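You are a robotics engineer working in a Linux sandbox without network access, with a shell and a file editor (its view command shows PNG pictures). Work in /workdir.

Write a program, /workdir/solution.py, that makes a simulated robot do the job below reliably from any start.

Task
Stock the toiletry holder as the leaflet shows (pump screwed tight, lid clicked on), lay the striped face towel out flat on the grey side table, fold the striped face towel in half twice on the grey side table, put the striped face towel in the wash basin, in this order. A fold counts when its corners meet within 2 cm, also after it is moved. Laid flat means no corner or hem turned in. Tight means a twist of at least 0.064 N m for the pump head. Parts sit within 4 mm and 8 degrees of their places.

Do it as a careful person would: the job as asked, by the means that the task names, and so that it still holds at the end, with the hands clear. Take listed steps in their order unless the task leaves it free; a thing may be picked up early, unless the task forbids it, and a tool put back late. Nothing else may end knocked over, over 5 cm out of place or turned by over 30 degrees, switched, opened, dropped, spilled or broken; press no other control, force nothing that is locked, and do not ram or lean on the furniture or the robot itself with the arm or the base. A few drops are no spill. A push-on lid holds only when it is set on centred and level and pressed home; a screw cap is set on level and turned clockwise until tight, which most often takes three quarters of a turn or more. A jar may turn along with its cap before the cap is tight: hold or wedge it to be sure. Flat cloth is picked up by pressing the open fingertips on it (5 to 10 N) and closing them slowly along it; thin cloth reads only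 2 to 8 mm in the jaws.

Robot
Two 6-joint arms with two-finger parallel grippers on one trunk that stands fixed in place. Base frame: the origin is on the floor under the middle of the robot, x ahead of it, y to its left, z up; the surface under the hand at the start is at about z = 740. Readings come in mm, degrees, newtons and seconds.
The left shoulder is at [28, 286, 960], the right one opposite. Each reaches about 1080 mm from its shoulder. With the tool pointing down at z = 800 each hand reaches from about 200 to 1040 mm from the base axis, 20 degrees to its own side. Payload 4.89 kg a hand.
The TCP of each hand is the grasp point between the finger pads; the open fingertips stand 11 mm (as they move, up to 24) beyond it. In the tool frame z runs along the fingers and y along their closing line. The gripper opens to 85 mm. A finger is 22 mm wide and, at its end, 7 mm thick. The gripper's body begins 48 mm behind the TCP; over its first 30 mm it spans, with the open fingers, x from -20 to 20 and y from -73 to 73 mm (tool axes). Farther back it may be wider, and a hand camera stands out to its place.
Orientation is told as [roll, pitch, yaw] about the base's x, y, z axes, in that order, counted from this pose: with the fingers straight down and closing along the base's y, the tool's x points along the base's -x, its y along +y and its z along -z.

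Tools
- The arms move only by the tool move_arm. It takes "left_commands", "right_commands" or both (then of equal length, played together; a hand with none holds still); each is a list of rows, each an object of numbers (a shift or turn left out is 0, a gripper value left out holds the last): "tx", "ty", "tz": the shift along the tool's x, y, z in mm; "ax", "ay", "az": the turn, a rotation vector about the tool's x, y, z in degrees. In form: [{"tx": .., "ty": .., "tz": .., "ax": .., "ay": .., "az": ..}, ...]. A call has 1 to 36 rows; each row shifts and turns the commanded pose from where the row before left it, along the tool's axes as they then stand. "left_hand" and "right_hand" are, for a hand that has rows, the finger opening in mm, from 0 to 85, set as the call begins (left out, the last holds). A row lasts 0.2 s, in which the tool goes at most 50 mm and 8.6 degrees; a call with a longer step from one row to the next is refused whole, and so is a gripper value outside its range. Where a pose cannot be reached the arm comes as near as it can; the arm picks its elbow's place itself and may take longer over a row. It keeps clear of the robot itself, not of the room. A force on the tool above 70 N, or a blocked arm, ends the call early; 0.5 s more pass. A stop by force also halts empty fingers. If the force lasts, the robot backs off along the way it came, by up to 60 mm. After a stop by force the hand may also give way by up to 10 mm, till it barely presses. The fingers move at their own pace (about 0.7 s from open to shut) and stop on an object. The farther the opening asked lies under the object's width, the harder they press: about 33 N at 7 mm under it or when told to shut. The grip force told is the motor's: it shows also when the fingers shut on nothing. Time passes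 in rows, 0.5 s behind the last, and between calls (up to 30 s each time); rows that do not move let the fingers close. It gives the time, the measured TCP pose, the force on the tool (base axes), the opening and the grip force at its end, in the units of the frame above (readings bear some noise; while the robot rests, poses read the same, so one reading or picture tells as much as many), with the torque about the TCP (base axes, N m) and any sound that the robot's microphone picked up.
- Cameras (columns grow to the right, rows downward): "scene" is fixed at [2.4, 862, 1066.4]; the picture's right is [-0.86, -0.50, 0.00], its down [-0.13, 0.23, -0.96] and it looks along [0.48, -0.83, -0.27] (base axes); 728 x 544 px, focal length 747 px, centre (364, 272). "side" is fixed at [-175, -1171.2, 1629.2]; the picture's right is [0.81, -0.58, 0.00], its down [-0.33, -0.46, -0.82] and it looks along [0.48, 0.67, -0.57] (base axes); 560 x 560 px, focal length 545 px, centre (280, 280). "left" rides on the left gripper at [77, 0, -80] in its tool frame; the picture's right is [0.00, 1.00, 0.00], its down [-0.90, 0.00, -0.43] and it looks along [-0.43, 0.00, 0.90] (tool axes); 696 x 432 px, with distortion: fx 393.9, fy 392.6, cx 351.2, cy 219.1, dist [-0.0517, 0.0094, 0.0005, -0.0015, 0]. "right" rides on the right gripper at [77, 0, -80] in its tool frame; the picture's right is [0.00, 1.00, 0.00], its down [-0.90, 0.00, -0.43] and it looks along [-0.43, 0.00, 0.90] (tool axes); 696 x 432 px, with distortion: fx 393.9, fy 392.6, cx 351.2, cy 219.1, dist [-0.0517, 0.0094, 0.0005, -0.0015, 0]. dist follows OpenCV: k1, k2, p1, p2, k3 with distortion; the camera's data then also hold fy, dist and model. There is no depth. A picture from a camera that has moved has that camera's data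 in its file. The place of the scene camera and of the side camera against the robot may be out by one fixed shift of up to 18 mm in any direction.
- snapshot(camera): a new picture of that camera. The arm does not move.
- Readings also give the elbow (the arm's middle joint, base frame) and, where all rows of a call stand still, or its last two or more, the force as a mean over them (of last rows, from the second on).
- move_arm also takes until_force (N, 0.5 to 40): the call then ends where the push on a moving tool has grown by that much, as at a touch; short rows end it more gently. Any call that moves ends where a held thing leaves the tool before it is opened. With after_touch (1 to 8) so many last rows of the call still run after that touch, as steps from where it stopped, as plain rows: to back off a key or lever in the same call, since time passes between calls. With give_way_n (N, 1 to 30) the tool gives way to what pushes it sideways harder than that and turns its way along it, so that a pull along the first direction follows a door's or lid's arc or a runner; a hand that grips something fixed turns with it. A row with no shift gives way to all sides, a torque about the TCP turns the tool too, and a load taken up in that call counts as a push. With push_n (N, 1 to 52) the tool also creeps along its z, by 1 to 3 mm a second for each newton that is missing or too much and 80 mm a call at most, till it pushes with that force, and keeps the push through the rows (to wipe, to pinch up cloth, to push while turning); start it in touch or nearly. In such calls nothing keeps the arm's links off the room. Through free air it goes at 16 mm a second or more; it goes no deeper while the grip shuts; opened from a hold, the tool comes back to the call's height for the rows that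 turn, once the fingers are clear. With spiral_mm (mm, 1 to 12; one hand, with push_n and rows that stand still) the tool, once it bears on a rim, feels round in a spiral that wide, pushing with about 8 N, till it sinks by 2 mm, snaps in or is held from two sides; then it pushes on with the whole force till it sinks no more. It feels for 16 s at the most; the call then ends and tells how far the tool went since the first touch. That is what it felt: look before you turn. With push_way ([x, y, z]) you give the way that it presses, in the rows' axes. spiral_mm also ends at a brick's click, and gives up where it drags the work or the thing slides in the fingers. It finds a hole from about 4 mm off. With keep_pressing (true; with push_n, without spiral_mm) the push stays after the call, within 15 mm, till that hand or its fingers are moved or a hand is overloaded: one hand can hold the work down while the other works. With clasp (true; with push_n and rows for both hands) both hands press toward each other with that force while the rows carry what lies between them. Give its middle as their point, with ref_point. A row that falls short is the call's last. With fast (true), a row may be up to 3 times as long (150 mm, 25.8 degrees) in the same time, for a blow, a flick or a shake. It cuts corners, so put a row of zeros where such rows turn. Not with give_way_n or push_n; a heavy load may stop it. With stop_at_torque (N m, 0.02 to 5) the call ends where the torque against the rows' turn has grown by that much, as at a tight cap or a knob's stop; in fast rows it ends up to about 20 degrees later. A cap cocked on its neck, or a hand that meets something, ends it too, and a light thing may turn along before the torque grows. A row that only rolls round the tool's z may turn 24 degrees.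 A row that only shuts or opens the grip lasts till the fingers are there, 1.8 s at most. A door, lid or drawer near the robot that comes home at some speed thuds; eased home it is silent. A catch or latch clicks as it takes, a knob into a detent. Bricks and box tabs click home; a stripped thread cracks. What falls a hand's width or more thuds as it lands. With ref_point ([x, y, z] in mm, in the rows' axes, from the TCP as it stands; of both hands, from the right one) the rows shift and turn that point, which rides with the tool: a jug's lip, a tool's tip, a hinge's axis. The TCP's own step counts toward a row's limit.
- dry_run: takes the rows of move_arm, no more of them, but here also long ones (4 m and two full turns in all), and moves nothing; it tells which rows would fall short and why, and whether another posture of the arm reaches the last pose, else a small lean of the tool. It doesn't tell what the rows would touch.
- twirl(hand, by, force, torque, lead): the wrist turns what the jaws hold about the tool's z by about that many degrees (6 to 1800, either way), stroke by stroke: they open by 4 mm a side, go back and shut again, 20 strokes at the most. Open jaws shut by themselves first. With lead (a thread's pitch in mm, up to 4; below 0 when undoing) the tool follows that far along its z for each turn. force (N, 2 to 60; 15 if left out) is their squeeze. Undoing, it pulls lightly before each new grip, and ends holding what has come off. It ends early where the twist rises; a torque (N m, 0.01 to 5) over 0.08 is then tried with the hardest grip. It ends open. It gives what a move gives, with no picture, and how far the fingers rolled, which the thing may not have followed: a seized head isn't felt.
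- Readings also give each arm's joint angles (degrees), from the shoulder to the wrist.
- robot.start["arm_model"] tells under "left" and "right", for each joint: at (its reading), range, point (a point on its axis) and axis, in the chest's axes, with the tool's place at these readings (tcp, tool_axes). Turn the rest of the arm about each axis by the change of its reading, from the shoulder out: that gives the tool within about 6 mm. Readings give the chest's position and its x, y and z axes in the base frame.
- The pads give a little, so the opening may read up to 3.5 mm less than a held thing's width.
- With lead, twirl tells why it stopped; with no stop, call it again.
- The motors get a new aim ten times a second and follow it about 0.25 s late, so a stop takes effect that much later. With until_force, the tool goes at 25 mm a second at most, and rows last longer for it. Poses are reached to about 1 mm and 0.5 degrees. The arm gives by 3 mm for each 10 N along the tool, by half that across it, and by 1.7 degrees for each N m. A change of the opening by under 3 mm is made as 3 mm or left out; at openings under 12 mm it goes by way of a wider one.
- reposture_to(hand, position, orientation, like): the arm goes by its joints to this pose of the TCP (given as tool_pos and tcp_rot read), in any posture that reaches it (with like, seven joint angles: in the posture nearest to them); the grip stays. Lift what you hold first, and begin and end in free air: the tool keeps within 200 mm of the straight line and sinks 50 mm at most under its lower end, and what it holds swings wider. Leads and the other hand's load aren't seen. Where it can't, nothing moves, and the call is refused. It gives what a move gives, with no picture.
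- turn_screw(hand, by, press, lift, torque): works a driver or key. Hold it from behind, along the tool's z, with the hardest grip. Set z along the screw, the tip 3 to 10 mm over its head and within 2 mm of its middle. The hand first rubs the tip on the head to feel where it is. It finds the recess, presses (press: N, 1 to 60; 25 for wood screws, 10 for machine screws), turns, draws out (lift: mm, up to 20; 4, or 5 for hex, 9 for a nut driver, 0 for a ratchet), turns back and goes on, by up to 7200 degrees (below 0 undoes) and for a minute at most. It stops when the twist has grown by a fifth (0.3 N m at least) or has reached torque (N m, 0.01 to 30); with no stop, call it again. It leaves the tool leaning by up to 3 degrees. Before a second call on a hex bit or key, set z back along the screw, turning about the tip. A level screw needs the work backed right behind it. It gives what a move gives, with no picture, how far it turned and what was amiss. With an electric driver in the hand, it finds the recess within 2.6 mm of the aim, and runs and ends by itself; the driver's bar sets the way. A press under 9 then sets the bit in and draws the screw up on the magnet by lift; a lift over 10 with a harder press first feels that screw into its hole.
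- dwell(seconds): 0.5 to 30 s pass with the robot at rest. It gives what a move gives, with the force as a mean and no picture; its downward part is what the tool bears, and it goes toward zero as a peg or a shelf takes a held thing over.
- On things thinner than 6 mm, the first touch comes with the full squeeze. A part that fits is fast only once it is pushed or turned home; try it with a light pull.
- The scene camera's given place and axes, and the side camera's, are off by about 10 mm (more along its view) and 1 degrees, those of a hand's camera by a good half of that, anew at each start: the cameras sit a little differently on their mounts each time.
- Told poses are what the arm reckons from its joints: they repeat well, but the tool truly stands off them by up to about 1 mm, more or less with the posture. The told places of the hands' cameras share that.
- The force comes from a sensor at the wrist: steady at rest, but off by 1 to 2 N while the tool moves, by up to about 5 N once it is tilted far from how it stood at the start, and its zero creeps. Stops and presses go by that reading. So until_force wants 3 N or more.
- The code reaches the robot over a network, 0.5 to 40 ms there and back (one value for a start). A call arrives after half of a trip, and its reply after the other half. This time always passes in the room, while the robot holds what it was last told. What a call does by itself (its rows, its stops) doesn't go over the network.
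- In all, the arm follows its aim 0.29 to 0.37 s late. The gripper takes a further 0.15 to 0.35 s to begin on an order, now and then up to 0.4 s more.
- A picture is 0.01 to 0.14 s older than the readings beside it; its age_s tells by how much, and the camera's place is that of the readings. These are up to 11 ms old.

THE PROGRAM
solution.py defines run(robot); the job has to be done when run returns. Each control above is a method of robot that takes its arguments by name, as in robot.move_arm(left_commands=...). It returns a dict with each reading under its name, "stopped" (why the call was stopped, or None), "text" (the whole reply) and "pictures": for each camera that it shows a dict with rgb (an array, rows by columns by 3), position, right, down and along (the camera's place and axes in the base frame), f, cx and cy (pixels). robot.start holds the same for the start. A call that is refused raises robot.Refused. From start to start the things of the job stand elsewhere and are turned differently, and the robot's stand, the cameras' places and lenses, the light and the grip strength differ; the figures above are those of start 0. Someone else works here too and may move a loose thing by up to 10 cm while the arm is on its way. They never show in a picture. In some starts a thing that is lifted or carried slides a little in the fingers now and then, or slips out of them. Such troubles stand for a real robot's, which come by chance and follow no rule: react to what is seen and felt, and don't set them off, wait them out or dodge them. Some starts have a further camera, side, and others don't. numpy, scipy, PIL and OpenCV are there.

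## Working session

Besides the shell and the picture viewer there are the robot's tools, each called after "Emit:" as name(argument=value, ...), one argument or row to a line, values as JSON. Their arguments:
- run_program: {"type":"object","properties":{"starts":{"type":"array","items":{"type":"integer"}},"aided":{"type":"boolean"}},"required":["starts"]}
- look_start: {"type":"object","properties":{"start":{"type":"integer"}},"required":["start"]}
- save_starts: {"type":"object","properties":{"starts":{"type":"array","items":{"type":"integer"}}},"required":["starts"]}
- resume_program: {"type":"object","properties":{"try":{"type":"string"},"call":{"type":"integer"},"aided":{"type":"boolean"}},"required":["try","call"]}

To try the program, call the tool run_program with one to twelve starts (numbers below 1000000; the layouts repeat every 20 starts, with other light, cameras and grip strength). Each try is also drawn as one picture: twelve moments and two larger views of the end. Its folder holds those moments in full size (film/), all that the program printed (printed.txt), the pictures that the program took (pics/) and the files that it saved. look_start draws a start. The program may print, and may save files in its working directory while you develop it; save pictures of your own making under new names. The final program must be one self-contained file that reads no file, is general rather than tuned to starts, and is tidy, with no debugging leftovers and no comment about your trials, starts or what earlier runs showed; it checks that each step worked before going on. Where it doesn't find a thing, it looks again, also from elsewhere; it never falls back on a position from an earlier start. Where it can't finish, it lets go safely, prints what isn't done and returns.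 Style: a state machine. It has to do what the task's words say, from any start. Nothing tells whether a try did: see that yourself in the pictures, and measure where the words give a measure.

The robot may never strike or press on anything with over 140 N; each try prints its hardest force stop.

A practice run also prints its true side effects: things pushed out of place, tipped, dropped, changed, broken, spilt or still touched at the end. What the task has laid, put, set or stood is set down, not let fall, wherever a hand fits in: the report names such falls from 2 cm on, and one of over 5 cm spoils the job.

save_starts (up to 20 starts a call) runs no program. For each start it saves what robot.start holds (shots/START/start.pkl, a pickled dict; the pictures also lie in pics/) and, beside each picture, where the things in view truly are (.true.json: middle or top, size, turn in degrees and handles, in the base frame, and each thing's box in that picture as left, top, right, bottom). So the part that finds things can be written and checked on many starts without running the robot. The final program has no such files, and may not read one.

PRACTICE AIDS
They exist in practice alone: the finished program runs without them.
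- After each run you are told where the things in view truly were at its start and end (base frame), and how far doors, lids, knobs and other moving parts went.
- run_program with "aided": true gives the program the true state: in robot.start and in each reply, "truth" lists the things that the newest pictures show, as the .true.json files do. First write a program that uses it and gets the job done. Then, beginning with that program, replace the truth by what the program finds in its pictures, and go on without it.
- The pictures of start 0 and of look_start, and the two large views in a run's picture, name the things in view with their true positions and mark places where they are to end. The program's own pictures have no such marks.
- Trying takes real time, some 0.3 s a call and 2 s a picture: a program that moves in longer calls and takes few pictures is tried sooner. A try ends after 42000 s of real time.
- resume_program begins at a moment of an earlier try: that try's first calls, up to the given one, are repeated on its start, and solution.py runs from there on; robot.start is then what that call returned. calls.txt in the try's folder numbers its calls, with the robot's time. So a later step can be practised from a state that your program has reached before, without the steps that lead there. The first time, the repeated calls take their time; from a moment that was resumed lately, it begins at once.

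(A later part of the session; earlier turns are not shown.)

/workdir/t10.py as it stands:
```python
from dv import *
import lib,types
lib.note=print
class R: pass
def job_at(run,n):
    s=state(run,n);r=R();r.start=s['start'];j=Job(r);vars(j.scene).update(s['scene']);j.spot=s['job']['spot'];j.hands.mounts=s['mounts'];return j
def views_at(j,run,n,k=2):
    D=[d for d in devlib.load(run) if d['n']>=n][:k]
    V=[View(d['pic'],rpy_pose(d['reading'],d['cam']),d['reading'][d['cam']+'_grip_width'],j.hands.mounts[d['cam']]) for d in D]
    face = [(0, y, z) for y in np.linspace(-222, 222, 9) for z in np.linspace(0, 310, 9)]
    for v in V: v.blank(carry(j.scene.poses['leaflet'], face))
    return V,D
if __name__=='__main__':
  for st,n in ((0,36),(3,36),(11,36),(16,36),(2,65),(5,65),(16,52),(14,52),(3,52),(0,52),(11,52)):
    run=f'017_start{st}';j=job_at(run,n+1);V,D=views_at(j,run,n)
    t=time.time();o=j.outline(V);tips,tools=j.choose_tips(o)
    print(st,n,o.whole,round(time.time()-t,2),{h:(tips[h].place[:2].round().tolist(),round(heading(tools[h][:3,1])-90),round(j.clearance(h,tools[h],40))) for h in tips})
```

```bash
cd /workdir; for s in 0 15 10 3 1 5 11 7 18 14 2 4; do echo "--- $s"; grep -E '>>|!!|clear|let go \[\(.*\]\]$' runs/026_start$s/notes.txt | grep -v "let go" | cut -c1-170; done
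```

```text
--- 0
  >> lay (626,-10,3) (446,-375,3) (445,-347,9) (355,34,8) spread 419
  >> lay (353,36,6) (307,-370,3) (574,-407,3) (625,6,3) spread 495
  clear [25, 25]
  >> fold_long (372,40,5) (316,-369,3) (317,-360,15) (379,44,16) spread 418
  clear [17]
  >> fold_short w 30.4 mid [371  27 753] -tip [-60  44 -85] | [ -3  -2 -10] [-2 -5 12] [2 4 2] [ 3  3 -3] spread 10
  clear 42 16
  >> pinched    w 9.2 mid [380  15 772] -tip [-7  3 24] | [ -1  -3 -16] [-4 -3 16] [-1  2  8] [ 6  4 -6] spread 12
  >> hanging    w 8.8 mid [ 434  -69 1060] -tip [-4 -2 24] | [ -4  -1 -16] [-2 -6 15] [0 1 8] [ 6  5 -6] spread 14
  >> down       w 8.8 mid [391   1 780] -tip [-4 -2 25] | [ -4  -1 -16] [-2 -6 15] [0 1 8] [ 5  5 -6] spread 13
  >> stow       w 40.0 mid [373  20 753] -tip [ -23   16 -121] | [ -1  -8 -10] [-2 -2 13] [0 6 1] [ 2  4 -5] spread 14
  clear 42 20
  >> pinched    w 9.2 mid [383  12 765] -tip [-5  3 17] | [ -3  -6 -15] [-3  0 23] [ 2  2 -2] [ 3  4 -7] spread 11
  >> hanging    w 8.5 mid [ 451  -60 1054] -tip [-2  0 18] | [ -5  -3 -14] [ 1 -3 22] [ 2  3 -2] [ 3  4 -6] spread 11
  >> down       w 8.5 mid [ 529 -388  778] -tip [ 1  2 18] | [ -1   4 -14] [-6  3 22] [ 3 -3 -2] [ 5 -5 -6] spread 14
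  >> stow       w 40.3 mid [ 546 -369  756] -tip [  19   19 -121] | [-8  0 -9] [-2  4 13] [ 7 -2  1] [ 4 -3 -4] spread 15
--- 15
  >> lay (631,113,3) (625,-301,15) (356,-298,14) (356,108,10) spread 495
  clear [22, 25]
  >> fold_long (373,115,15) (372,-290,12) (375,-301,11) (370,108,8) spread 416
  clear [18]
  >> fold_short w 30.4 mid [370  99 752] -tip [-65  36 -87] | [ 2  4 -2] [0 1 2] [ 0 -4  8] [ 0 -2 -8] spread 8
  clear 42 16
  >> pinched    w 12.5 mid [390  78 758] -tip [-4  5 10] | [ 4  2 -4] [0 1 2] [-4 -1  8] [ 0 -1 -6] spread 9
  >> hanging    w 11.9 mid [ 454    2 1046] -tip [-3  4 11] | [ 3  2 -4] [0 0 2] [-3 -2  8] [ 0  0 -6] spread 8
  >> down       w 11.9 mid [394  81 766] -tip [-3  4 11] | [ 4  2 -4] [0 0 3] [-3 -2  8] [ 0 -1 -6] spread 8
  >> stow       w 49.9 mid [365 110 751] -tip [ -31   34 -124] | [ 1  3 -3] [7 3 3] [-2 -3  5] [-6 -3 -6] spread 14
  clear 42 6
  >> pinched    w 13.3 mid [385  89 759] -tip [ 1 11 11] | [ 3  1 -5] [3 6 6] [-3 -2  5] [-3 -5 -5] spread 13
  >> hanging    w 12.8 mid [ 450   15 1048] -tip [ 2 10 12] | [ 2  1 -6] [4 5 6] [-2 -3  6] [-4 -4 -6] spread 11
  >> down       w 12.5 mid [ 621 -378  772] -tip [10 -5 12] | [ 1 -2 -5] [ 5 -4  7] [-3  3  5] [-4  4 -6] spread 12
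  >> stow       w 50.5 mid [ 655 -345  753] -tip [  47   28 -124] | [ 2  1 -1] [  1 -11   5] [-3  5  3] [ 0  6 -6] spread 17
--- 10
  >> lay (679,205,3) (676,-208,12) (409,-204,15) (403,197,9) spread 490
  clear [25, 18]
  >> fold_long (417,205,15) (422,-198,19) (424,-208,9) (412,200,8) spread 413
  clear [16]
  >> fold_short w 30.0 mid [414 190 752] -tip [-67  34 -85] | [ 2  2 -3] [0 4 3] [ 0 -3  8] [-3 -3 -7] spread 8
  clear 42 24
  >> pinched    w 10.8 mid [430 178 768] -tip [-6  5 19] | [  3   0 -10] [ 2  1 -2] [-4  2 22] [ -2  -4 -12] spread 7
  >> hanging    w 10.4 mid [ 494  100 1054] -tip [-3  2 20] | [  2   2 -10] [ 2  2 -1] [ 0  0 24] [ -4  -2 -12] spread 7
  >> down       w 10.4 mid [442 178 776] -tip [-3  3 21] | [  3   2 -10] [ 2  2 -1] [-1  0 24] [ -3  -2 -12] spread 7
  >> stow       w 40.5 mid [416 202 751] -tip [ -29   28 -123] | [ 1 -3 -2] [4 7 1] [ 0 -1  8] [-4 -2 -8] spread 12
  clear 42 8
  >> pinched    w 11.2 mid [430 190 766] -tip [-8  4 18] | [ 0 -2 -8] [ 6  2 -6] [-4  6 30] [ -2  -6 -16] spread 11
  >> hanging    w 10.8 mid [ 496  114 1054] -tip [-6  1 20] | [ 0 -2 -9] [ 4  4 -6] [ 0  2 31] [ -4  -4 -16] spread 11
  >> down       w 10.4 mid [ 636 -246  779] -tip [ 2  5 20] | [ 1 -2 -9] [ 4 -6 -5] [-3  6 31] [ -2   2 -16] spread 14
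  >> stow       w 40.5 mid [ 661 -219  756] -tip [  27   31 -123] | [-5 -2 -2] [ 6 -6 -2] [-2  2  6] [ 2  7 -2] spread 14
--- 3
!! a corner was missed
  >> lay (398,95,11) (591,-225,9) (378,-378,9) (607,-55,3) spread 473
  >> lay (396,7,3) (412,-324,10) (688,-331,3) (650,85,3) spread 473
  >> lay (688,60,3) (680,-356,3) (406,-348,7) (417,62,7) spread 496
  clear [25, 25]
  >> fold_long (432,67,14) (425,-339,19) (421,-350,5) (431,63,7) spread 417
  clear [4]
  >> fold_short w 30.5 mid [433  53 752] -tip [-62  38 -86] | [-1  3 -4] [3 2 2] [-1 -3 10] [-1 -1 -8] spread 6
  clear 42 25
  >> pinched    w 10.8 mid [447  39 771] -tip [-3  6 22] | [  0  -1 -10] [5 5 0] [-3 -1 24] [ -1  -3 -15] spread 10
  >> hanging    w 9.7 mid [ 512  -40 1058] -tip [ 0  3 22] | [ -2   0 -10] [4 4 0] [ 0 -4 24] [ -2   0 -15] spread 10
  >> down       w 9.7 mid [446  28 779] -tip [ 0  3 22] | [ -1   1 -10] [5 4 0] [-2 -5 24] [ -3   0 -14] spread 11
  >> stow       w 39.7 mid [420  60 767] -tip [ -26   36 -104] | [-6  4 -6] [4 8 3] [ 0 -2 14] [  2 -10 -11] spread 17
  clear 42 25
  >> pinched    w 11.9 mid [432  53 784] -tip [-3  8 34] | [ -3  -2 -10] [ 5  8 12] [ 3 -2 14] [ -5  -5 -17] spread 16
  >> hanging    w 11.1 mid [ 495  -28 1072] -tip [ 1  3 35] | [ -4   0 -10] [ 6  6 12] [ 4 -4 14] [ -7  -2 -16] spread 16
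  >> down       w 11.1 mid [ 597 -367  793] -tip [ 3 -1 35] | [ 1  2 -9] [ 5 -5 12] [-6 -1 13] [ -1   5 -15] spread 12
  >> stow       w 40.0 mid [ 628 -342  775] -tip [  35   24 -100] | [ 6  6 -5] [ 4 -6  3] [-8  2 11] [ -2  -2 -10] spread 14
--- 1
  >> lay (626,109,38) (507,-194,8) (559,-290,7) (621,-24,276) spread 405
  >> trail (621,111,3) (501,-212,7) (588,-274,6) (352,59,12) spread 408
  >> lay (567,6,3) (449,-391,4) (264,-297,7) (299,54,11) spread 470
  >> lay (313,67,5) (312,-344,9) (584,-345,3) (587,72,3) spread 499
  clear [25, 25]
  >> fold_long (324,68,4) (324,-344,10) (325,-332,19) (329,74,15) spread 418
  clear [22]
  >> fold_short w 29.6 mid [328  54 751] -tip [-65  32 -88] | [-2 -6 -8] [-1  0  9] [1 4 3] [ 2  2 -3] spread 9
  clear 42 25
  >> pinched    w 10.4 mid [342  40 768] -tip [-7  5 19] | [ -1  -7 -15] [-6  5 31] [ 4  2 -4] [  3   0 -12] spread 13
  >> hanging    w 9.2 mid [ 408  -37 1055] -tip [-4  2 20] | [ -3  -4 -16] [-2  0 32] [ 4  3 -4] [  2   1 -12] spread 10
  >> down       w 9.2 mid [342  36 771] -tip [-7  7 19] | [ -2  -7 -15] [-8  7 30] [ 4  1 -4] [  4  -2 -12] spread 15
  >> stow       w 40.4 mid [326  54 747] -tip [ -14   16 -115] | [  0 -17  -4] [-4 12  5] [2 7 0] [ 3 -1 -2] spread 29
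  clear 42 -1
  clear 55 25
  >> pinched    w 0.0 mid [326  54 747] -tip [-15   5 -22] | [  0 -17  -4] [-4 12  5] [2 7 0] [ 3 -1 -2] spread 29
!! not all layers were caught
  clear 42 -1
  clear 55 25
  >> pinched    w 8.0 mid [334  49 762] -tip [-8 -1 13] | [ -6  -9 -10] [ 2  5 12] [2 3 2] [ 2  1 -4] spread 17
  >> hanging    w 7.6 mid [ 406  -19 1049] -tip [-6 -2 13] | [ -9  -8 -12] [ 4  3 13] [3 2 3] [ 1  2 -4] spread 17
  >> down (434,-440,12) (564,-388,40) (564,-392,30) (563,-391,22) spread 140
  >> stow (433,-441,12) (585,-361,11) (586,-371,11) (580,-375,7) spread 172
--- 5
  >> lay (693,202,3) (684,-212,4) (414,-212,10) (417,197,10) spread 499
  clear [25, 25]
  >> fold_long (432,203,15) (426,-202,21) (424,-212,9) (430,197,9) spread 415
  clear [18]
  >> fold_short w 30.5 mid [432 189 752] -tip [-64  36 -86] | [ 0  1 -3] [2 3 2] [1 0 9] [-3 -3 -8] spread 8
  clear 42 24
  >> pinched    w 10.0 mid [448 174 768] -tip [-6  4 20] | [  0  -2 -10] [ 2  1 -4] [ 0  5 28] [ -2  -5 -14] spread 10
  >> hanging    w 9.2 mid [ 510   94 1055] -tip [-4  1 21] | [  0   0 -10] [ 2  2 -4] [ 2  2 27] [ -4  -4 -14] spread 9
  >> down       w 9.5 mid [442 168 770] -tip [-7  6 19] | [  1  -2 -10] [ 3  0 -2] [-3  8 26] [ -2  -6 -14] spread 13
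  >> stow       w 40.5 mid [415 195 750] -tip [ -24   21 -111] | [-5 -4 -2] [4 7 0] [1 5 8] [ 0 -9 -6] spread 16
  clear 42 11
  >> pinched    w 12.5 mid [427 183 769] -tip [-10   4  20] | [-4 -4 -8] [ 5  3 -5] [ 1  7 31] [ -3  -6 -17] spread 14
  >> hanging    w 11.5 mid [ 490  104 1056] -tip [-7  0 22] | [-6 -4 -8] [ 4  4 -6] [ 6  4 32] [ -4  -4 -18] spread 13
  >> down       w 11.2 mid [ 606 -251  775] -tip [ 7  9 20] | [-5  3 -8] [ 2 -6 -5] [ 9  3 30] [ -7   1 -17] spread 16
  >> stow       w 40.5 mid [ 632 -228  761] -tip [  21   23 -104] | [-6  6 -6] [ 6 -4  2] [ 4  1 14] [-4 -3 -9] spread 16
--- 11
!! a hand fell short of the towel
!! a hand fell short of the towel
  >> lay (520,79,3) (474,-84,5) (540,-162,158) (354,81,5) spread 306
  >> trail (531,37,3) (444,-119,5) (353,-307,14) (362,73,3) spread 387
  >> trail (407,-17,3) (537,-185,3) (491,-278,30) (353,102,8) spread 404
!! the towel is not where it was
  >> lay (506,-61,3) (372,-289,8) (522,-210,3) (272,84,8) spread 386
  >> lay (520,-103,3) (478,-234,8) (366,-191,21) (319,-103,21) spread 206
  >> lay (322,46,5) (634,7,5) (572,-264,3) (273,-193,7) spread 413
--- 7
  >> lay (685,110,3) (674,-302,4) (406,-299,17) (407,106,11) spread 495
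  clear [25, 25]
  >> fold_long (426,110,16) (423,-293,20) (420,-299,12) (424,109,10) spread 409
  clear [18]
  >> fold_short w 30.4 mid [426  95 752] -tip [-64  37 -86] | [ 0  0 -3] [4 3 2] [ 0 -4  8] [-4  0 -8] spread 8
  clear 42 25
  >> pinched    w 11.9 mid [440  78 764] -tip [-1 10 14] | [ 2  0 -8] [ 5  4 -2] [-9  0 26] [  1  -4 -16] spread 15
  >> hanging    w 10.5 mid [ 501   -2 1051] -tip [ 2  6 17] | [ 1  1 -7] [ 5  5 -2] [-5 -5 26] [ -1   0 -16] spread 14
  >> down       w 10.5 mid [444  83 772] -tip [ 2  6 16] | [ 1  1 -8] [ 5  5 -2] [-5 -5 26] [ -1   0 -16] spread 14
  >> stow       w 40.2 mid [420 106 750] -tip [ -24   29 -123] | [ 0  0 -2] [6 6 1] [-2 -1  9] [-4 -4 -7] spread 14
  clear 42 21
  >> pinched    w 11.5 mid [436  91 761] -tip [ 2 16 12] | [ 2 -1 -7] [ 0 13 10] [-2 -3  8] [ -2  -9 -12] spread 22
  >> hanging    w 11.2 mid [ 505   19 1050] -tip [ 4 14 15] | [ 1  1 -9] [ 2 10 14] [ 0 -4  7] [ -4  -7 -13] spread 18
  >> down       w 10.8 mid [ 465 -466  776] -tip [-14   8  16] | [-2  2 -5] [-12   7  12] [ 6 -2  7] [  8  -7 -14] spread 24
  >> stow       w 39.5 mid [ 435 -490  754] -tip [ -43  -19 -122] | [ 4 -4 -1] [-3 14  4] [3 0 4] [ -5 -10  -7] spread 25
--- 18
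  >> lay (581,105,3) (564,-311,4) (299,-296,22) (306,101,10) spread 490
  clear [21, 25]
  >> fold_long (320,113,14) (313,-298,24) (309,-305,10) (316,104,9) spread 418
  clear [17]
  >> fold_short w 30.4 mid [317  95 752] -tip [-65  36 -86] | [ 1  2 -4] [3 8 2] [ 0 -2  8] [-3 -7 -8] spread 16
  clear 42 17
  >> pinched    w 9.2 mid [330  83 770] -tip [-9  0 21] | [  2   0 -10] [ 5  4 -2] [-2 -1 22] [ -4  -4 -12] spread 12
  >> hanging    w 8.4 mid [ 395    3 1055] -tip [-6 -2 21] | [ 1  2 -9] [ 4  5 -2] [ 0 -3 22] [ -6  -3 -11] spread 13
  >> down       w 8.4 mid [332  73 777] -tip [-6 -2 21] | [ 2  2 -9] [ 4  4 -2] [ 0 -3 23] [ -6  -2 -11] spread 12
  >> stow       w 40.4 mid [309  99 750] -tip [ -28   26 -124] | [ 2  1 -3] [ 2 10  1] [-3 -1  9] [-1 -9 -7] spread 19
  clear 42 -1
  clear 55 3
  clear 68 8
  >> pinched    w 9.2 mid [318  94 759] -tip [-20  -5  10] | [10 -6 -3] [16  6  2] [ 8 -6 13] [-34   6 -12] spread 49
  >> hanging (421,47,299) (427,60,305) (419,47,317) (350,155,107) spread 129
  >> down (502,-348,26) (510,-361,33) (504,-342,55) (479,-485,7) spread 145
  >> stow (519,-323,14) (523,-323,26) (507,-318,43) (479,-485,7) spread 169
--- 14
  >> lay (734,145,3) (717,-268,4) (452,-252,15) (461,150,9) spread 490
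  clear [25, 25]
  >> fold_long (472,158,13) (466,-251,23) (464,-258,7) (466,150,8) spread 416
  clear [1]
  >> fold_short w 30.0 mid [470 144 752] -tip [-64  38 -86] | [ 2  3 -3] [2 6 2] [ 1 -3  8] [-5 -5 -8] spread 13
  clear 42 25
  >> pinched    w 10.0 mid [486 129 770] -tip [-9  0 21] | [ 3  2 -8] [ 4  4 -2] [-3 -1 22] [ -5  -5 -12] spread 13
  >> hanging    w 9.6 mid [ 547   47 1053] -tip [-7 -3 22] | [ 2  3 -9] [ 4  4 -2] [ 0 -4 24] [ -6  -4 -13] spread 13
  >> down       w 9.2 mid [490 119 777] -tip [-7 -2 22] | [ 3  3 -9] [ 4  4 -2] [-1 -3 23] [ -6  -3 -13] spread 12
  >> stow       w 40.0 mid [464 145 751] -tip [ -32   24 -123] | [ 0 -4 -2] [4 8 1] [-1  0 10] [-2 -4 -8] spread 13
  clear 42 25
  >> pinched    w 10.8 mid [481 131 766] -tip [-9 -1 17] | [ -2  -4 -10] [ 7  5 -3] [ 1  7 30] [ -7  -8 -17] spread 19
  >> hanging    w 10.4 mid [ 551   59 1050] -tip [-7 -2 19] | [ -3  -3 -10] [ 7  5 -4] [ 4  5 30] [ -8  -7 -16] spread 19
  >> down       w 9.6 mid [ 654 -263  778] -tip [ 0  7 19] | [ -1   2 -10] [  5 -10  -4] [ 1  0 30] [ -5   8 -16] spread 21
  >> stow       w 39.6 mid [ 678 -238  754] -tip [  25   32 -124] | [-4 -1 -2] [ 6 -7  1] [-2  2  9] [ 0  7 -7] spread 16
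--- 2
  >> lay (313,-168,11) (595,-219,9) (566,55,3) (325,41,5) spread 375
  >> lay (403,61,3) (283,-243,15) (527,-131,3) (320,217,3) spread 461
  >> trail (456,17,3) (494,-81,3) (386,-253,24) (600,81,3) spread 397
  >> lay (602,143,4) (563,-273,3) (297,-245,4) (327,150,9) spread 494
!! the towel is not where it was
  >> lay (325,157,5) (324,-248,17) (592,-261,7) (599,156,3) spread 496
  clear [23, 25]
  >> fold_long (341,158,5) (338,-250,14) (333,-245,19) (344,163,16) spread 413
  clear [19]
  >> fold_short w 30.3 mid [341 146 752] -tip [-65  34 -86] | [ 2 -2 -8] [ 0 -4  8] [-4  4  2] [ 3  4 -2] spread 9
  clear 42 8
  >> pinched    w 10.0 mid [349 139 766] -tip [-5  4 17] | [  1  -2 -13] [-5 -1 15] [-1  0  3] [ 4  3 -6] spread 10
  >> hanging    w 8.9 mid [ 414   62 1052] -tip [-2  1 18] | [ -1   0 -14] [-3 -4 16] [0 0 4] [ 3  4 -6] spread 9
  >> down       w 8.9 mid [362 123 774] -tip [-2  2 18] | [  0   0 -14] [-3 -3 16] [0 0 4] [ 4  4 -6] spread 10
  >> stow       w 40.0 mid [348 140 752] -tip [ -14   19 -121] | [ 0 -6 -8] [-1  0  8] [-1  4  2] [ 2  0 -2] spread 10
  clear 42 12
  >> pinched    w 10.0 mid [354 131 768] -tip [-7  4 20] | [  0  -3 -14] [-6 -1 18] [2 2 0] [ 4  3 -4] spread 12
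  >> hanging    w 9.2 mid [ 418   54 1058] -tip [-5  0 22] | [ -1   0 -15] [-4 -4 18] [2 0 1] [ 4  4 -5] spread 11
  >> down       w 9.2 mid [ 408 -455  783] -tip [ 0 -5 23] | [  1  -2 -16] [ 2 -2 17] [0 1 5] [-2  3 -5] spread 6
  >> stow       w 40.3 mid [ 391 -469  755] -tip [ -17  -19 -123] | [ 5  3 -8] [-1 -3  9] [-4 -3  2] [-1  3 -2] spread 11
--- 4
!! a hand fell short of the towel
  >> lay (733,93,3) (729,-321,4) (459,-322,10) (457,84,10) spread 497
  clear [25, 25]
  >> fold_long (474,90,15) (476,-314,22) (473,-319,9) (472,88,9) spread 409
  clear [21]
  >> fold_short w 29.9 mid [476  76 752] -tip [-64  36 -87] | [ 0  2 -3] [2 2 3] [ 2 -4  8] [-4  0 -9] spread 7
  clear 42 25
  >> pinched    w 28.3 mid [494  57 754] -tip [-5 14 10] | [ 2  0 -4] [2 2 4] [-4 -1 10] [  2  -1 -10] spread 7
  >> hanging    w 14.3 mid [ 560  -30 1036] -tip [ 0  7 12] | [ 2  0 -4] [2 2 3] [-4 -2 10] [ 0  0 -9] spread 6
  >> down       w 14.3 mid [497  60 768] -tip [ 0  8 12] | [ 1  1 -4] [2 1 3] [-4 -2  9] [ 0  0 -9] spread 7
  >> stow       w 50.4 mid [466  94 751] -tip [ -29   41 -123] | [ 0  2 -2] [10  2  3] [ 0 -4  6] [-10   0  -7] spread 19
  clear 42 22
  >> pinched    w 25.2 mid [484  81 767] -tip [-1 19 22] | [  2  -2 -16] [ 0 10  6] [-2 -1 30] [ -2  -7 -20] spread 17
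  >> hanging    w 13.5 mid [ 556   -2 1052] -tip [ 6 13 29] | [  0  -1 -22] [ 4  8 20] [ 2 -1 28] [ -6  -5 -26] spread 16
  >> down       w 13.5 mid [ 546 -479  790] -tip [-14   9  29] | [  1  -2 -22] [-7  8 20] [-1  4 28] [  6  -9 -26] spread 21
  >> stow       w 50.4 mid [ 513 -514  755] -tip [ -46  -28 -124] | [ 3 -9 -2] [-3 17  3] [1 7 6] [  0 -16  -7] spread 33
```

```bash
cd /workdir; export OMP_NUM_THREADS=1 OPENBLAS_NUM_THREADS=1; for s in 2 11 ; do echo "--- $s"; grep -vE 'pressed|  towel|pinched \[|== lay' runs/026_start$s/notes.txt | sed '/== fold_long/,$d' | cut -c1-200; done; echo; echo --- 4; sed '/== fold_long/,$d' runs/026_start4/notes.txt | cut -c1-200; cat t8.py
```

```text
--- 2
== map_table None 0 0.0
  find holder 0.62
  find beaker 0.65
  find soap 0.88
  find lid 0.68
  find dish 0.6
  find bottle 0.63
  find pump 0.59
mapped 8 []
== map_towel bottle 18 20.1
  basin [ 490.95 -394.93  740.28] -0.12100613113407936 0.43254580078968546
  room [473.   -46.01 740.  ] -38.414435460821096 -38.414435460821096
  pushed None [-0.2  1.3  0.5]
== spread bottle 34 52.9
  tips [(530.0, -144.0, 110, False), (582.0, 62.0, -130, True), (417.0, 101.0, -60, True)]
  chosen {'left': (417.0, 101.0, 30), 'right': (582.0, 62.0, -40)} []
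  hover left [ 1.  -0.8]
  hover right [-0.5 -3.9]
  taut 213 [ -2.  -12.   -0.4] [ 1.6 12.4  0.1] 2.2 4.4
  let go [(1.9, [341.6, 60.0, 772.7], [0.2, -5.3, 1.2]), (4.1, [339.6, -154.8, 774.1], [1.1, 5.2, 2.4])]
  >> lay (313,-168,11) (595,-219,9) (566,55,3) (325,41,5) spread 375
== spread bottle 49 84.0
  tips [(311.0, -166.0, 42, False), (598.0, -222.0, 140, True), (566.0, 54.0, -131, False), (322.0, 57.0, -43, True)]
  chosen {'left': (322.0, 57.0, 62), 'right': (598.0, -222.0, -130)} []
  hover left [ 6.4 -0.6]
  hover right [-2.2  0.9]
  stretched 490 [ 0.5 -2.6 -0.3] [ 0.   2.3 -0.1]
  taut 490 [ 0.5 -2.6 -0.3] [ 0.   2.3 -0.1] 4.8 3.0
  let go [(4.8, [338.0, 197.9, 773.6], [0.4, -2.6, 0.9]), (2.2, [339.4, -290.8, 771.8], [0.5, 2.3, 0.6])]
  >> lay (403,61,3) (283,-243,15) (527,-131,3) (320,217,3) spread 461
== spread bottle 67 120.6
  tips [(285.0, -252.0, 65, False), (529.0, -131.0, 160, True), (315.0, 214.0, -53, False)]
  chosen {'right': (529.0, -131.0, -110)} []
  hover right [-2.5 -1.7]
== trail bottle 81 137.4
  trail [np.float64(0.0), np.float64(0.0), np.float64(0.0), np.float64(0.0)]
  let go [(2.2, [372.9, -241.3, 771.5], [0.3, 1.0, 0.3])]
  >> trail (456,17,3) (494,-81,3) (386,-253,24) (600,81,3) spread 397
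== spread bottle 87 151.8
  tips [(379.0, -258.0, 75, False), (601.0, 81.0, -170, True), (507.0, 156.0, -79, False)]
  chosen {'left': (601.0, 81.0, -260), 'right': (379.0, -258.0, -15)} []
  hover left [-1.1 -0.7]
  hover right [11.5  4.3]
  stretched 389 [-0.5 -3.4  0.4] [-0.1  2.8 -0.7]
  taut 389 [-0.5 -3.4  0.4] [-0.1  2.8 -0.7] 3.0 4.1
  let go [(3.0, [338.1, 145.5, 773.3], [0.4, -2.1, 3.0]), (4.1, [337.5, -238.0, 773.2], [0.7, 1.8, 1.3])]
  >> lay (602,143,4) (563,-273,3) (297,-245,4) (327,150,9) spread 494
== spread bottle 104 183.1
  tips [(293.0, -247.0, 47, True), (563.0, -275.0, 126, True), (602.0, 145.0, -135, True), (323.0, 152.0, -43, True)]
  chosen {'left': (602.0, 145.0, -240), 'right': (563.0, -275.0, -129)} []
  hover left [-49.5   0.3]
!! the towel is not where it was
== spread bottle 111 190.6
  tips [(294.0, -247.0, 47, True), (563.0, -275.0, 128, True), (602.0, 146.0, -137, True), (323.0, 152.0, -44, True)]
  chosen {'left': (602.0, 146.0, -227), 'right': (563.0, -275.0, -142)} []
  hover left [-1.  -1.1]
  hover right [-0.9  0.5]
  stretched 397 [-0.1 -2.6 -0.1] [ 0.6  2.9 -0.5]
  taut 397 [-0.1 -2.6 -0.1] [ 0.6  2.9 -0.5] 2.2 3.3
  let go [(2.2, [338.4, 149.1, 772.4], [-0.2, -1.2, 0.6]), (3.3, [339.4, -243.0, 771.4], [0.8, 0.7, 0.2])]
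  >> lay (325,157,5) (324,-248,17) (592,-261,7) (599,156,3) spread 496
== spread bottle 127 222.1
--- 11
== map_table None 0 0.0
  find holder 0.54
  find beaker 0.59
  find soap 0.81
  find lid 0.63
  find dish 0.44
  find bottle 0.55
  find pump 0.54
mapped 8 []
== map_towel bottle 18 19.9
  basin [ 405.89 -346.05  739.89] -1.1925788529162584 0.4239238271656254
  room [456.5  -96.19 740.  ] -149.24024039600965 -113.9477764046166
  pushed None [0.9 1.1 0. ]
== spread bottle 34 57.0
  tips [(505.0, -144.0, 118, False), (531.0, 83.0, -118, True), (371.0, 95.0, -53, True)]
  chosen {'left': (531.0, 83.0, -208), 'right': (371.0, 95.0, -143)} []
!! a hand fell short of the towel
== spread bottle 38 62.7
  tips [(507.0, -143.0, 123, False), (531.0, 82.0, -121, True), (372.0, 95.0, -53, True)]
  chosen {'left': (531.0, 82.0, -211), 'right': (372.0, 95.0, -143)} []
!! a hand fell short of the towel
== spread bottle 42 68.6
  tips [(506.0, -144.0, 121, False), (530.0, 79.0, -121, False), (372.0, 95.0, -54, True)]
  chosen {'left': (372.0, 95.0, -234), 'right': (506.0, -144.0, -149)} ['left']
  hover left [ 1.1 -0.3]
  hover right [-2.2 -0.6]
  taut 234 [-0.7 -0.2 -1.3] [-0.4  1.1 -0.6] 0.0 3.2
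  >> lay (520,79,3) (474,-84,5) (540,-162,158) (354,81,5) spread 306
== trail bottle 53 87.6
  trail [np.float64(0.0), np.float64(0.2)]
  let go [(3.2, [356.5, -291.5, 772.5], [-0.2, 0.9, 1.6])]
  >> trail (531,37,3) (444,-119,5) (353,-307,14) (362,73,3) spread 387
== spread bottle 59 99.2
  tips [(352.0, -309.0, 56, False), (531.0, 37.0, -118, False), (361.0, 75.0, -57, True)]
  chosen {'left': (361.0, 75.0, 33)} []
  hover left [ 0.3 -1.3]
== trail bottle 69 111.3
  trail [np.float64(0.0), np.float64(0.0), np.float64(0.0), np.float64(0.0)]
  let go [(2.0, [357.3, 99.0, 771.3], [-0.2, -0.3, -0.5])]
  >> trail (407,-17,3) (537,-185,3) (491,-278,30) (353,102,8) spread 404
== spread bottle 75 126.0
  tips [(493.0, -280.0, 91, False), (570.0, -242.0, 128, False), (483.0, 97.0, -128, False), (350.0, 107.0, -41, True)]
  chosen {'left': (350.0, 107.0, 49), 'right': (493.0, -280.0, -164)} []
  hover left [ 2.3 -1.1]
  hover right [71.8 35.4]
!! the towel is not where it was
== spread bottle 82 132.2
  tips [(493.0, -280.0, 92, False), (570.0, -243.0, 127, False), (483.0, 97.0, -128, False), (352.0, 107.0, -40, True)]
  chosen {'left': (352.0, 107.0, 50), 'right': (570.0, -243.0, -143)} []
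  hover left [ 1.  -2.2]
  hover right [-12.6  -2.9]
  stretched 433 [-0.5 -1.1 -1. ] [ 0.3  2.5 -0.1]
  taut 433 [-0.5 -1.1 -1. ] [ 0.3  2.5 -0.1] 2.3 4.8
  let go [(2.3, [322.6, 117.6, 771.2], [0.9, -1.1, 1.5]), (4.8, [321.0, -310.1, 775.6], [1.2, 1.6, 4.3])]
  >> lay (506,-61,3) (372,-289,8) (522,-210,3) (272,84,8) spread 386
== spread bottle 98 166.2
  tips [(297.0, -320.0, 36, False), (378.0, -349.0, 109, False), (525.0, -211.0, 178, True), (508.0, -59.0, -167, True), (268.0, 90.0, -51, False)]
  chosen {'left': (268.0, 90.0, -186), 'right': (525.0, -211.0, -92)} []
  hover left [ 1.7 -7.3]
  hover right [-2.3 -0.4]
  stretched 368 [ 0.  -0.4 -1.1] [-0.4  1.  -0.2]
  stretched 378 [ 1.1 -1.8 -1.4] [-1.8  2.7  0.4]
  taut 378 [ 1.1 -1.8 -1.4] [-1.8  2.7  0.4] 4.0 2.3
  let go [(3.6, [340.9, -103.5, 770.3], [-5.6, 41.4, 35.3]), (2.3, [373.6, -186.6, 794.8], [14.1, -37.3, 9.9])]
  >> lay (520,-103,3) (478,-234,8) (366,-191,21) (319,-103,21) spread 206
== spread bottle 123 201.5
  tips [(491.0, -298.0, 107, False), (528.0, -105.0, -172, True), (353.0, -38.0, -55, False), (315.0, -123.0, 30, False)]
  chosen {'left': (528.0, -105.0, -262), 'right': (315.0, -123.0, -60)} []
  hover left [-1.1  0.2]
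  hover right [ 12.  -14.6]
  taut 218 [-0.2 -2.8 -1.4] [-1.2  2.9  0.1] 2.3 2.3
  let go [(2.3, [324.8, 10.1, 773.3], [1.8, 0.8, 5.9]), (2.0, [322.3, -203.9, 773.4], [0.8, -0.3, 2.8])]
  >> lay (322,46,5) (634,7,5) (572,-264,3) (273,-193,7) spread 413
== spread bottle 140 237.5

--- 4
== map_table None 0 0.0
  find holder 0.69
  find beaker 0.7
  find soap 0.92
  find lid 0.77
  find dish 0.59
  find bottle 0.61
  find pump 0.61
mapped 8 []
== map_towel bottle 18 19.3
  basin [ 640.01 -430.51  740.68] 4.670062150760433 0.39561653422291787
  room [ 606.5 -115.4  740. ] -72.22259964229283 -72.22259964229283
  pushed None [-0.3  0.4  0.6]
== spread bottle 34 52.7
  towel True 32188.5 [[507.6, 38.2], [529.2, -166.9], [640.1, -200.8], [671.9, 17.5]] 154.3
  tips [(642.0, -200.0, 123, False), (672.0, 18.0, -124, True), (508.0, 38.0, -61, True), (482.0, -42.0, 1, False)]
  chosen {'left': (672.0, 18.0, -214), 'right': (508.0, 38.0, -166)} []
!! a hand fell short of the towel
== spread bottle 38 57.8
  towel True 32266.0 [[508.1, 38.4], [528.7, -167.5], [640.1, -200.8], [671.6, 17.4]] 154.4
  tips [(642.0, -200.0, 123, False), (671.0, 13.0, -126, False), (508.0, 39.0, -61, True), (482.0, -41.0, 0, False)]
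  chosen {'left': (508.0, 39.0, 29), 'right': (642.0, -200.0, -147)} []
  hover left [2.  0.1]
  hover right [-1.3 -1.2]
  pressed [(np.float64(7.0), [1.1, -0.9, -0.6]), (np.float64(5.7), [-0.8, -0.5, 1.9])]
  pinched [(3.1, [1.7, -1.7, 0.5]), (4.7, [-1.0, 1.0, -0.6])]
== lay bottle 48 74.7
  stretched 392 [-0.2 -2.4  0. ] [ 0.   2.2 -0.1]
  taut 392 [-0.2 -2.4  0. ] [ 0.   2.2 -0.1] 2.9 3.6
  let go [(2.9, [471.1, 80.0, 772.8], [0.5, -1.2, 0.5]), (4.4, [473.1, -308.1, 771.5], [0.9, 1.0, 2.5])]
  >> lay (733,93,3) (729,-321,4) (459,-322,10) (457,84,10) spread 497
== spread bottle 54 97.6
  towel True 115326.5 [[454.8, 87.9], [457.2, -325.2], [731.2, -322.5], [734.8, 94.4]] 8.0
from t10 import *
import sys,re
def picture(o,t,H=170,W=250,sc=1,k=0,mid=None):
    mid=o.middle if mid is None else mid
    g=np.stack(np.meshgrid(-np.arange(-H,H,1./sc),-np.arange(-W,W,1./sc),[0.],indexing='ij'),-1)[:,:,0]+[mid[0],mid[1],743]
    ims=[cv2.remap(v.rgb[:,:,::-1],v.project(g).astype(np.float32),None,cv2.INTER_CUBIC) for v in o.views[:2]]
    im=ims[0]
    if k==2 and len(ims)>1: im[:,int(W*sc):]=ims[1][:,int(W*sc):]
    if k==1: im=ims[-1]
    U=lambda q:(int(round(sc*(W-(q[1]-mid[1])))),int(round(sc*(H-(q[0]-mid[0])))))
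    for p in o.points[::3]: cv2.circle(im,U(p),0,(255,0,0),-1)
    if t:
        for i,c in enumerate(t['own_corners']): cv2.circle(im,U(c),3,(0,255,0),1);cv2.putText(im,f'{c[2]-740:.0f}',U(c),0,.4,(0,255,0))
    return im,U
def states(run,names):
    return [(m[1],int(m[2])) for m in (re.match(r'== (\w+) \w+ (\d+)',l) for l in open(f'runs/{run}/notes.txt')) if m and m[1] in names]
def shown(run,n,**k):
    j=job_at(run,n);V,D=views_at(j,run,n+1);o=j.outline(V)
    t=next((d['truth']['striped face towel'] for d in D if 'striped face towel' in d['truth']),None)
    im,U=picture(o,t,**k)
    cv2.putText(im,f'{run[4:]} {n} u{o.unevenness():.1f} {t and t["lies_open"]}',(5,15),0,.5,(255,255,255))
    return im
if __name__=='__main__':
    lib.note=lambda *a:None
    ims=[]
    for a in sys.argv[2:]:
        st,lo,hi=map(int,a.split(':'));run=f'{sys.argv[1]}_start{st}'
        for name,n in states(run,('spread',))[lo:hi]: ims.append(shown(run,n,k=2))
    cv2.imwrite('v/a.png',grid(ims,4))
```

```bash
cd /workdir; export OMP_NUM_THREADS=1 OPENBLAS_NUM_THREADS=1; python t8.py 026 2:1:6 3:2:5 1:1:4 0:1:3 11:9:11
```

```text
(no output)
```

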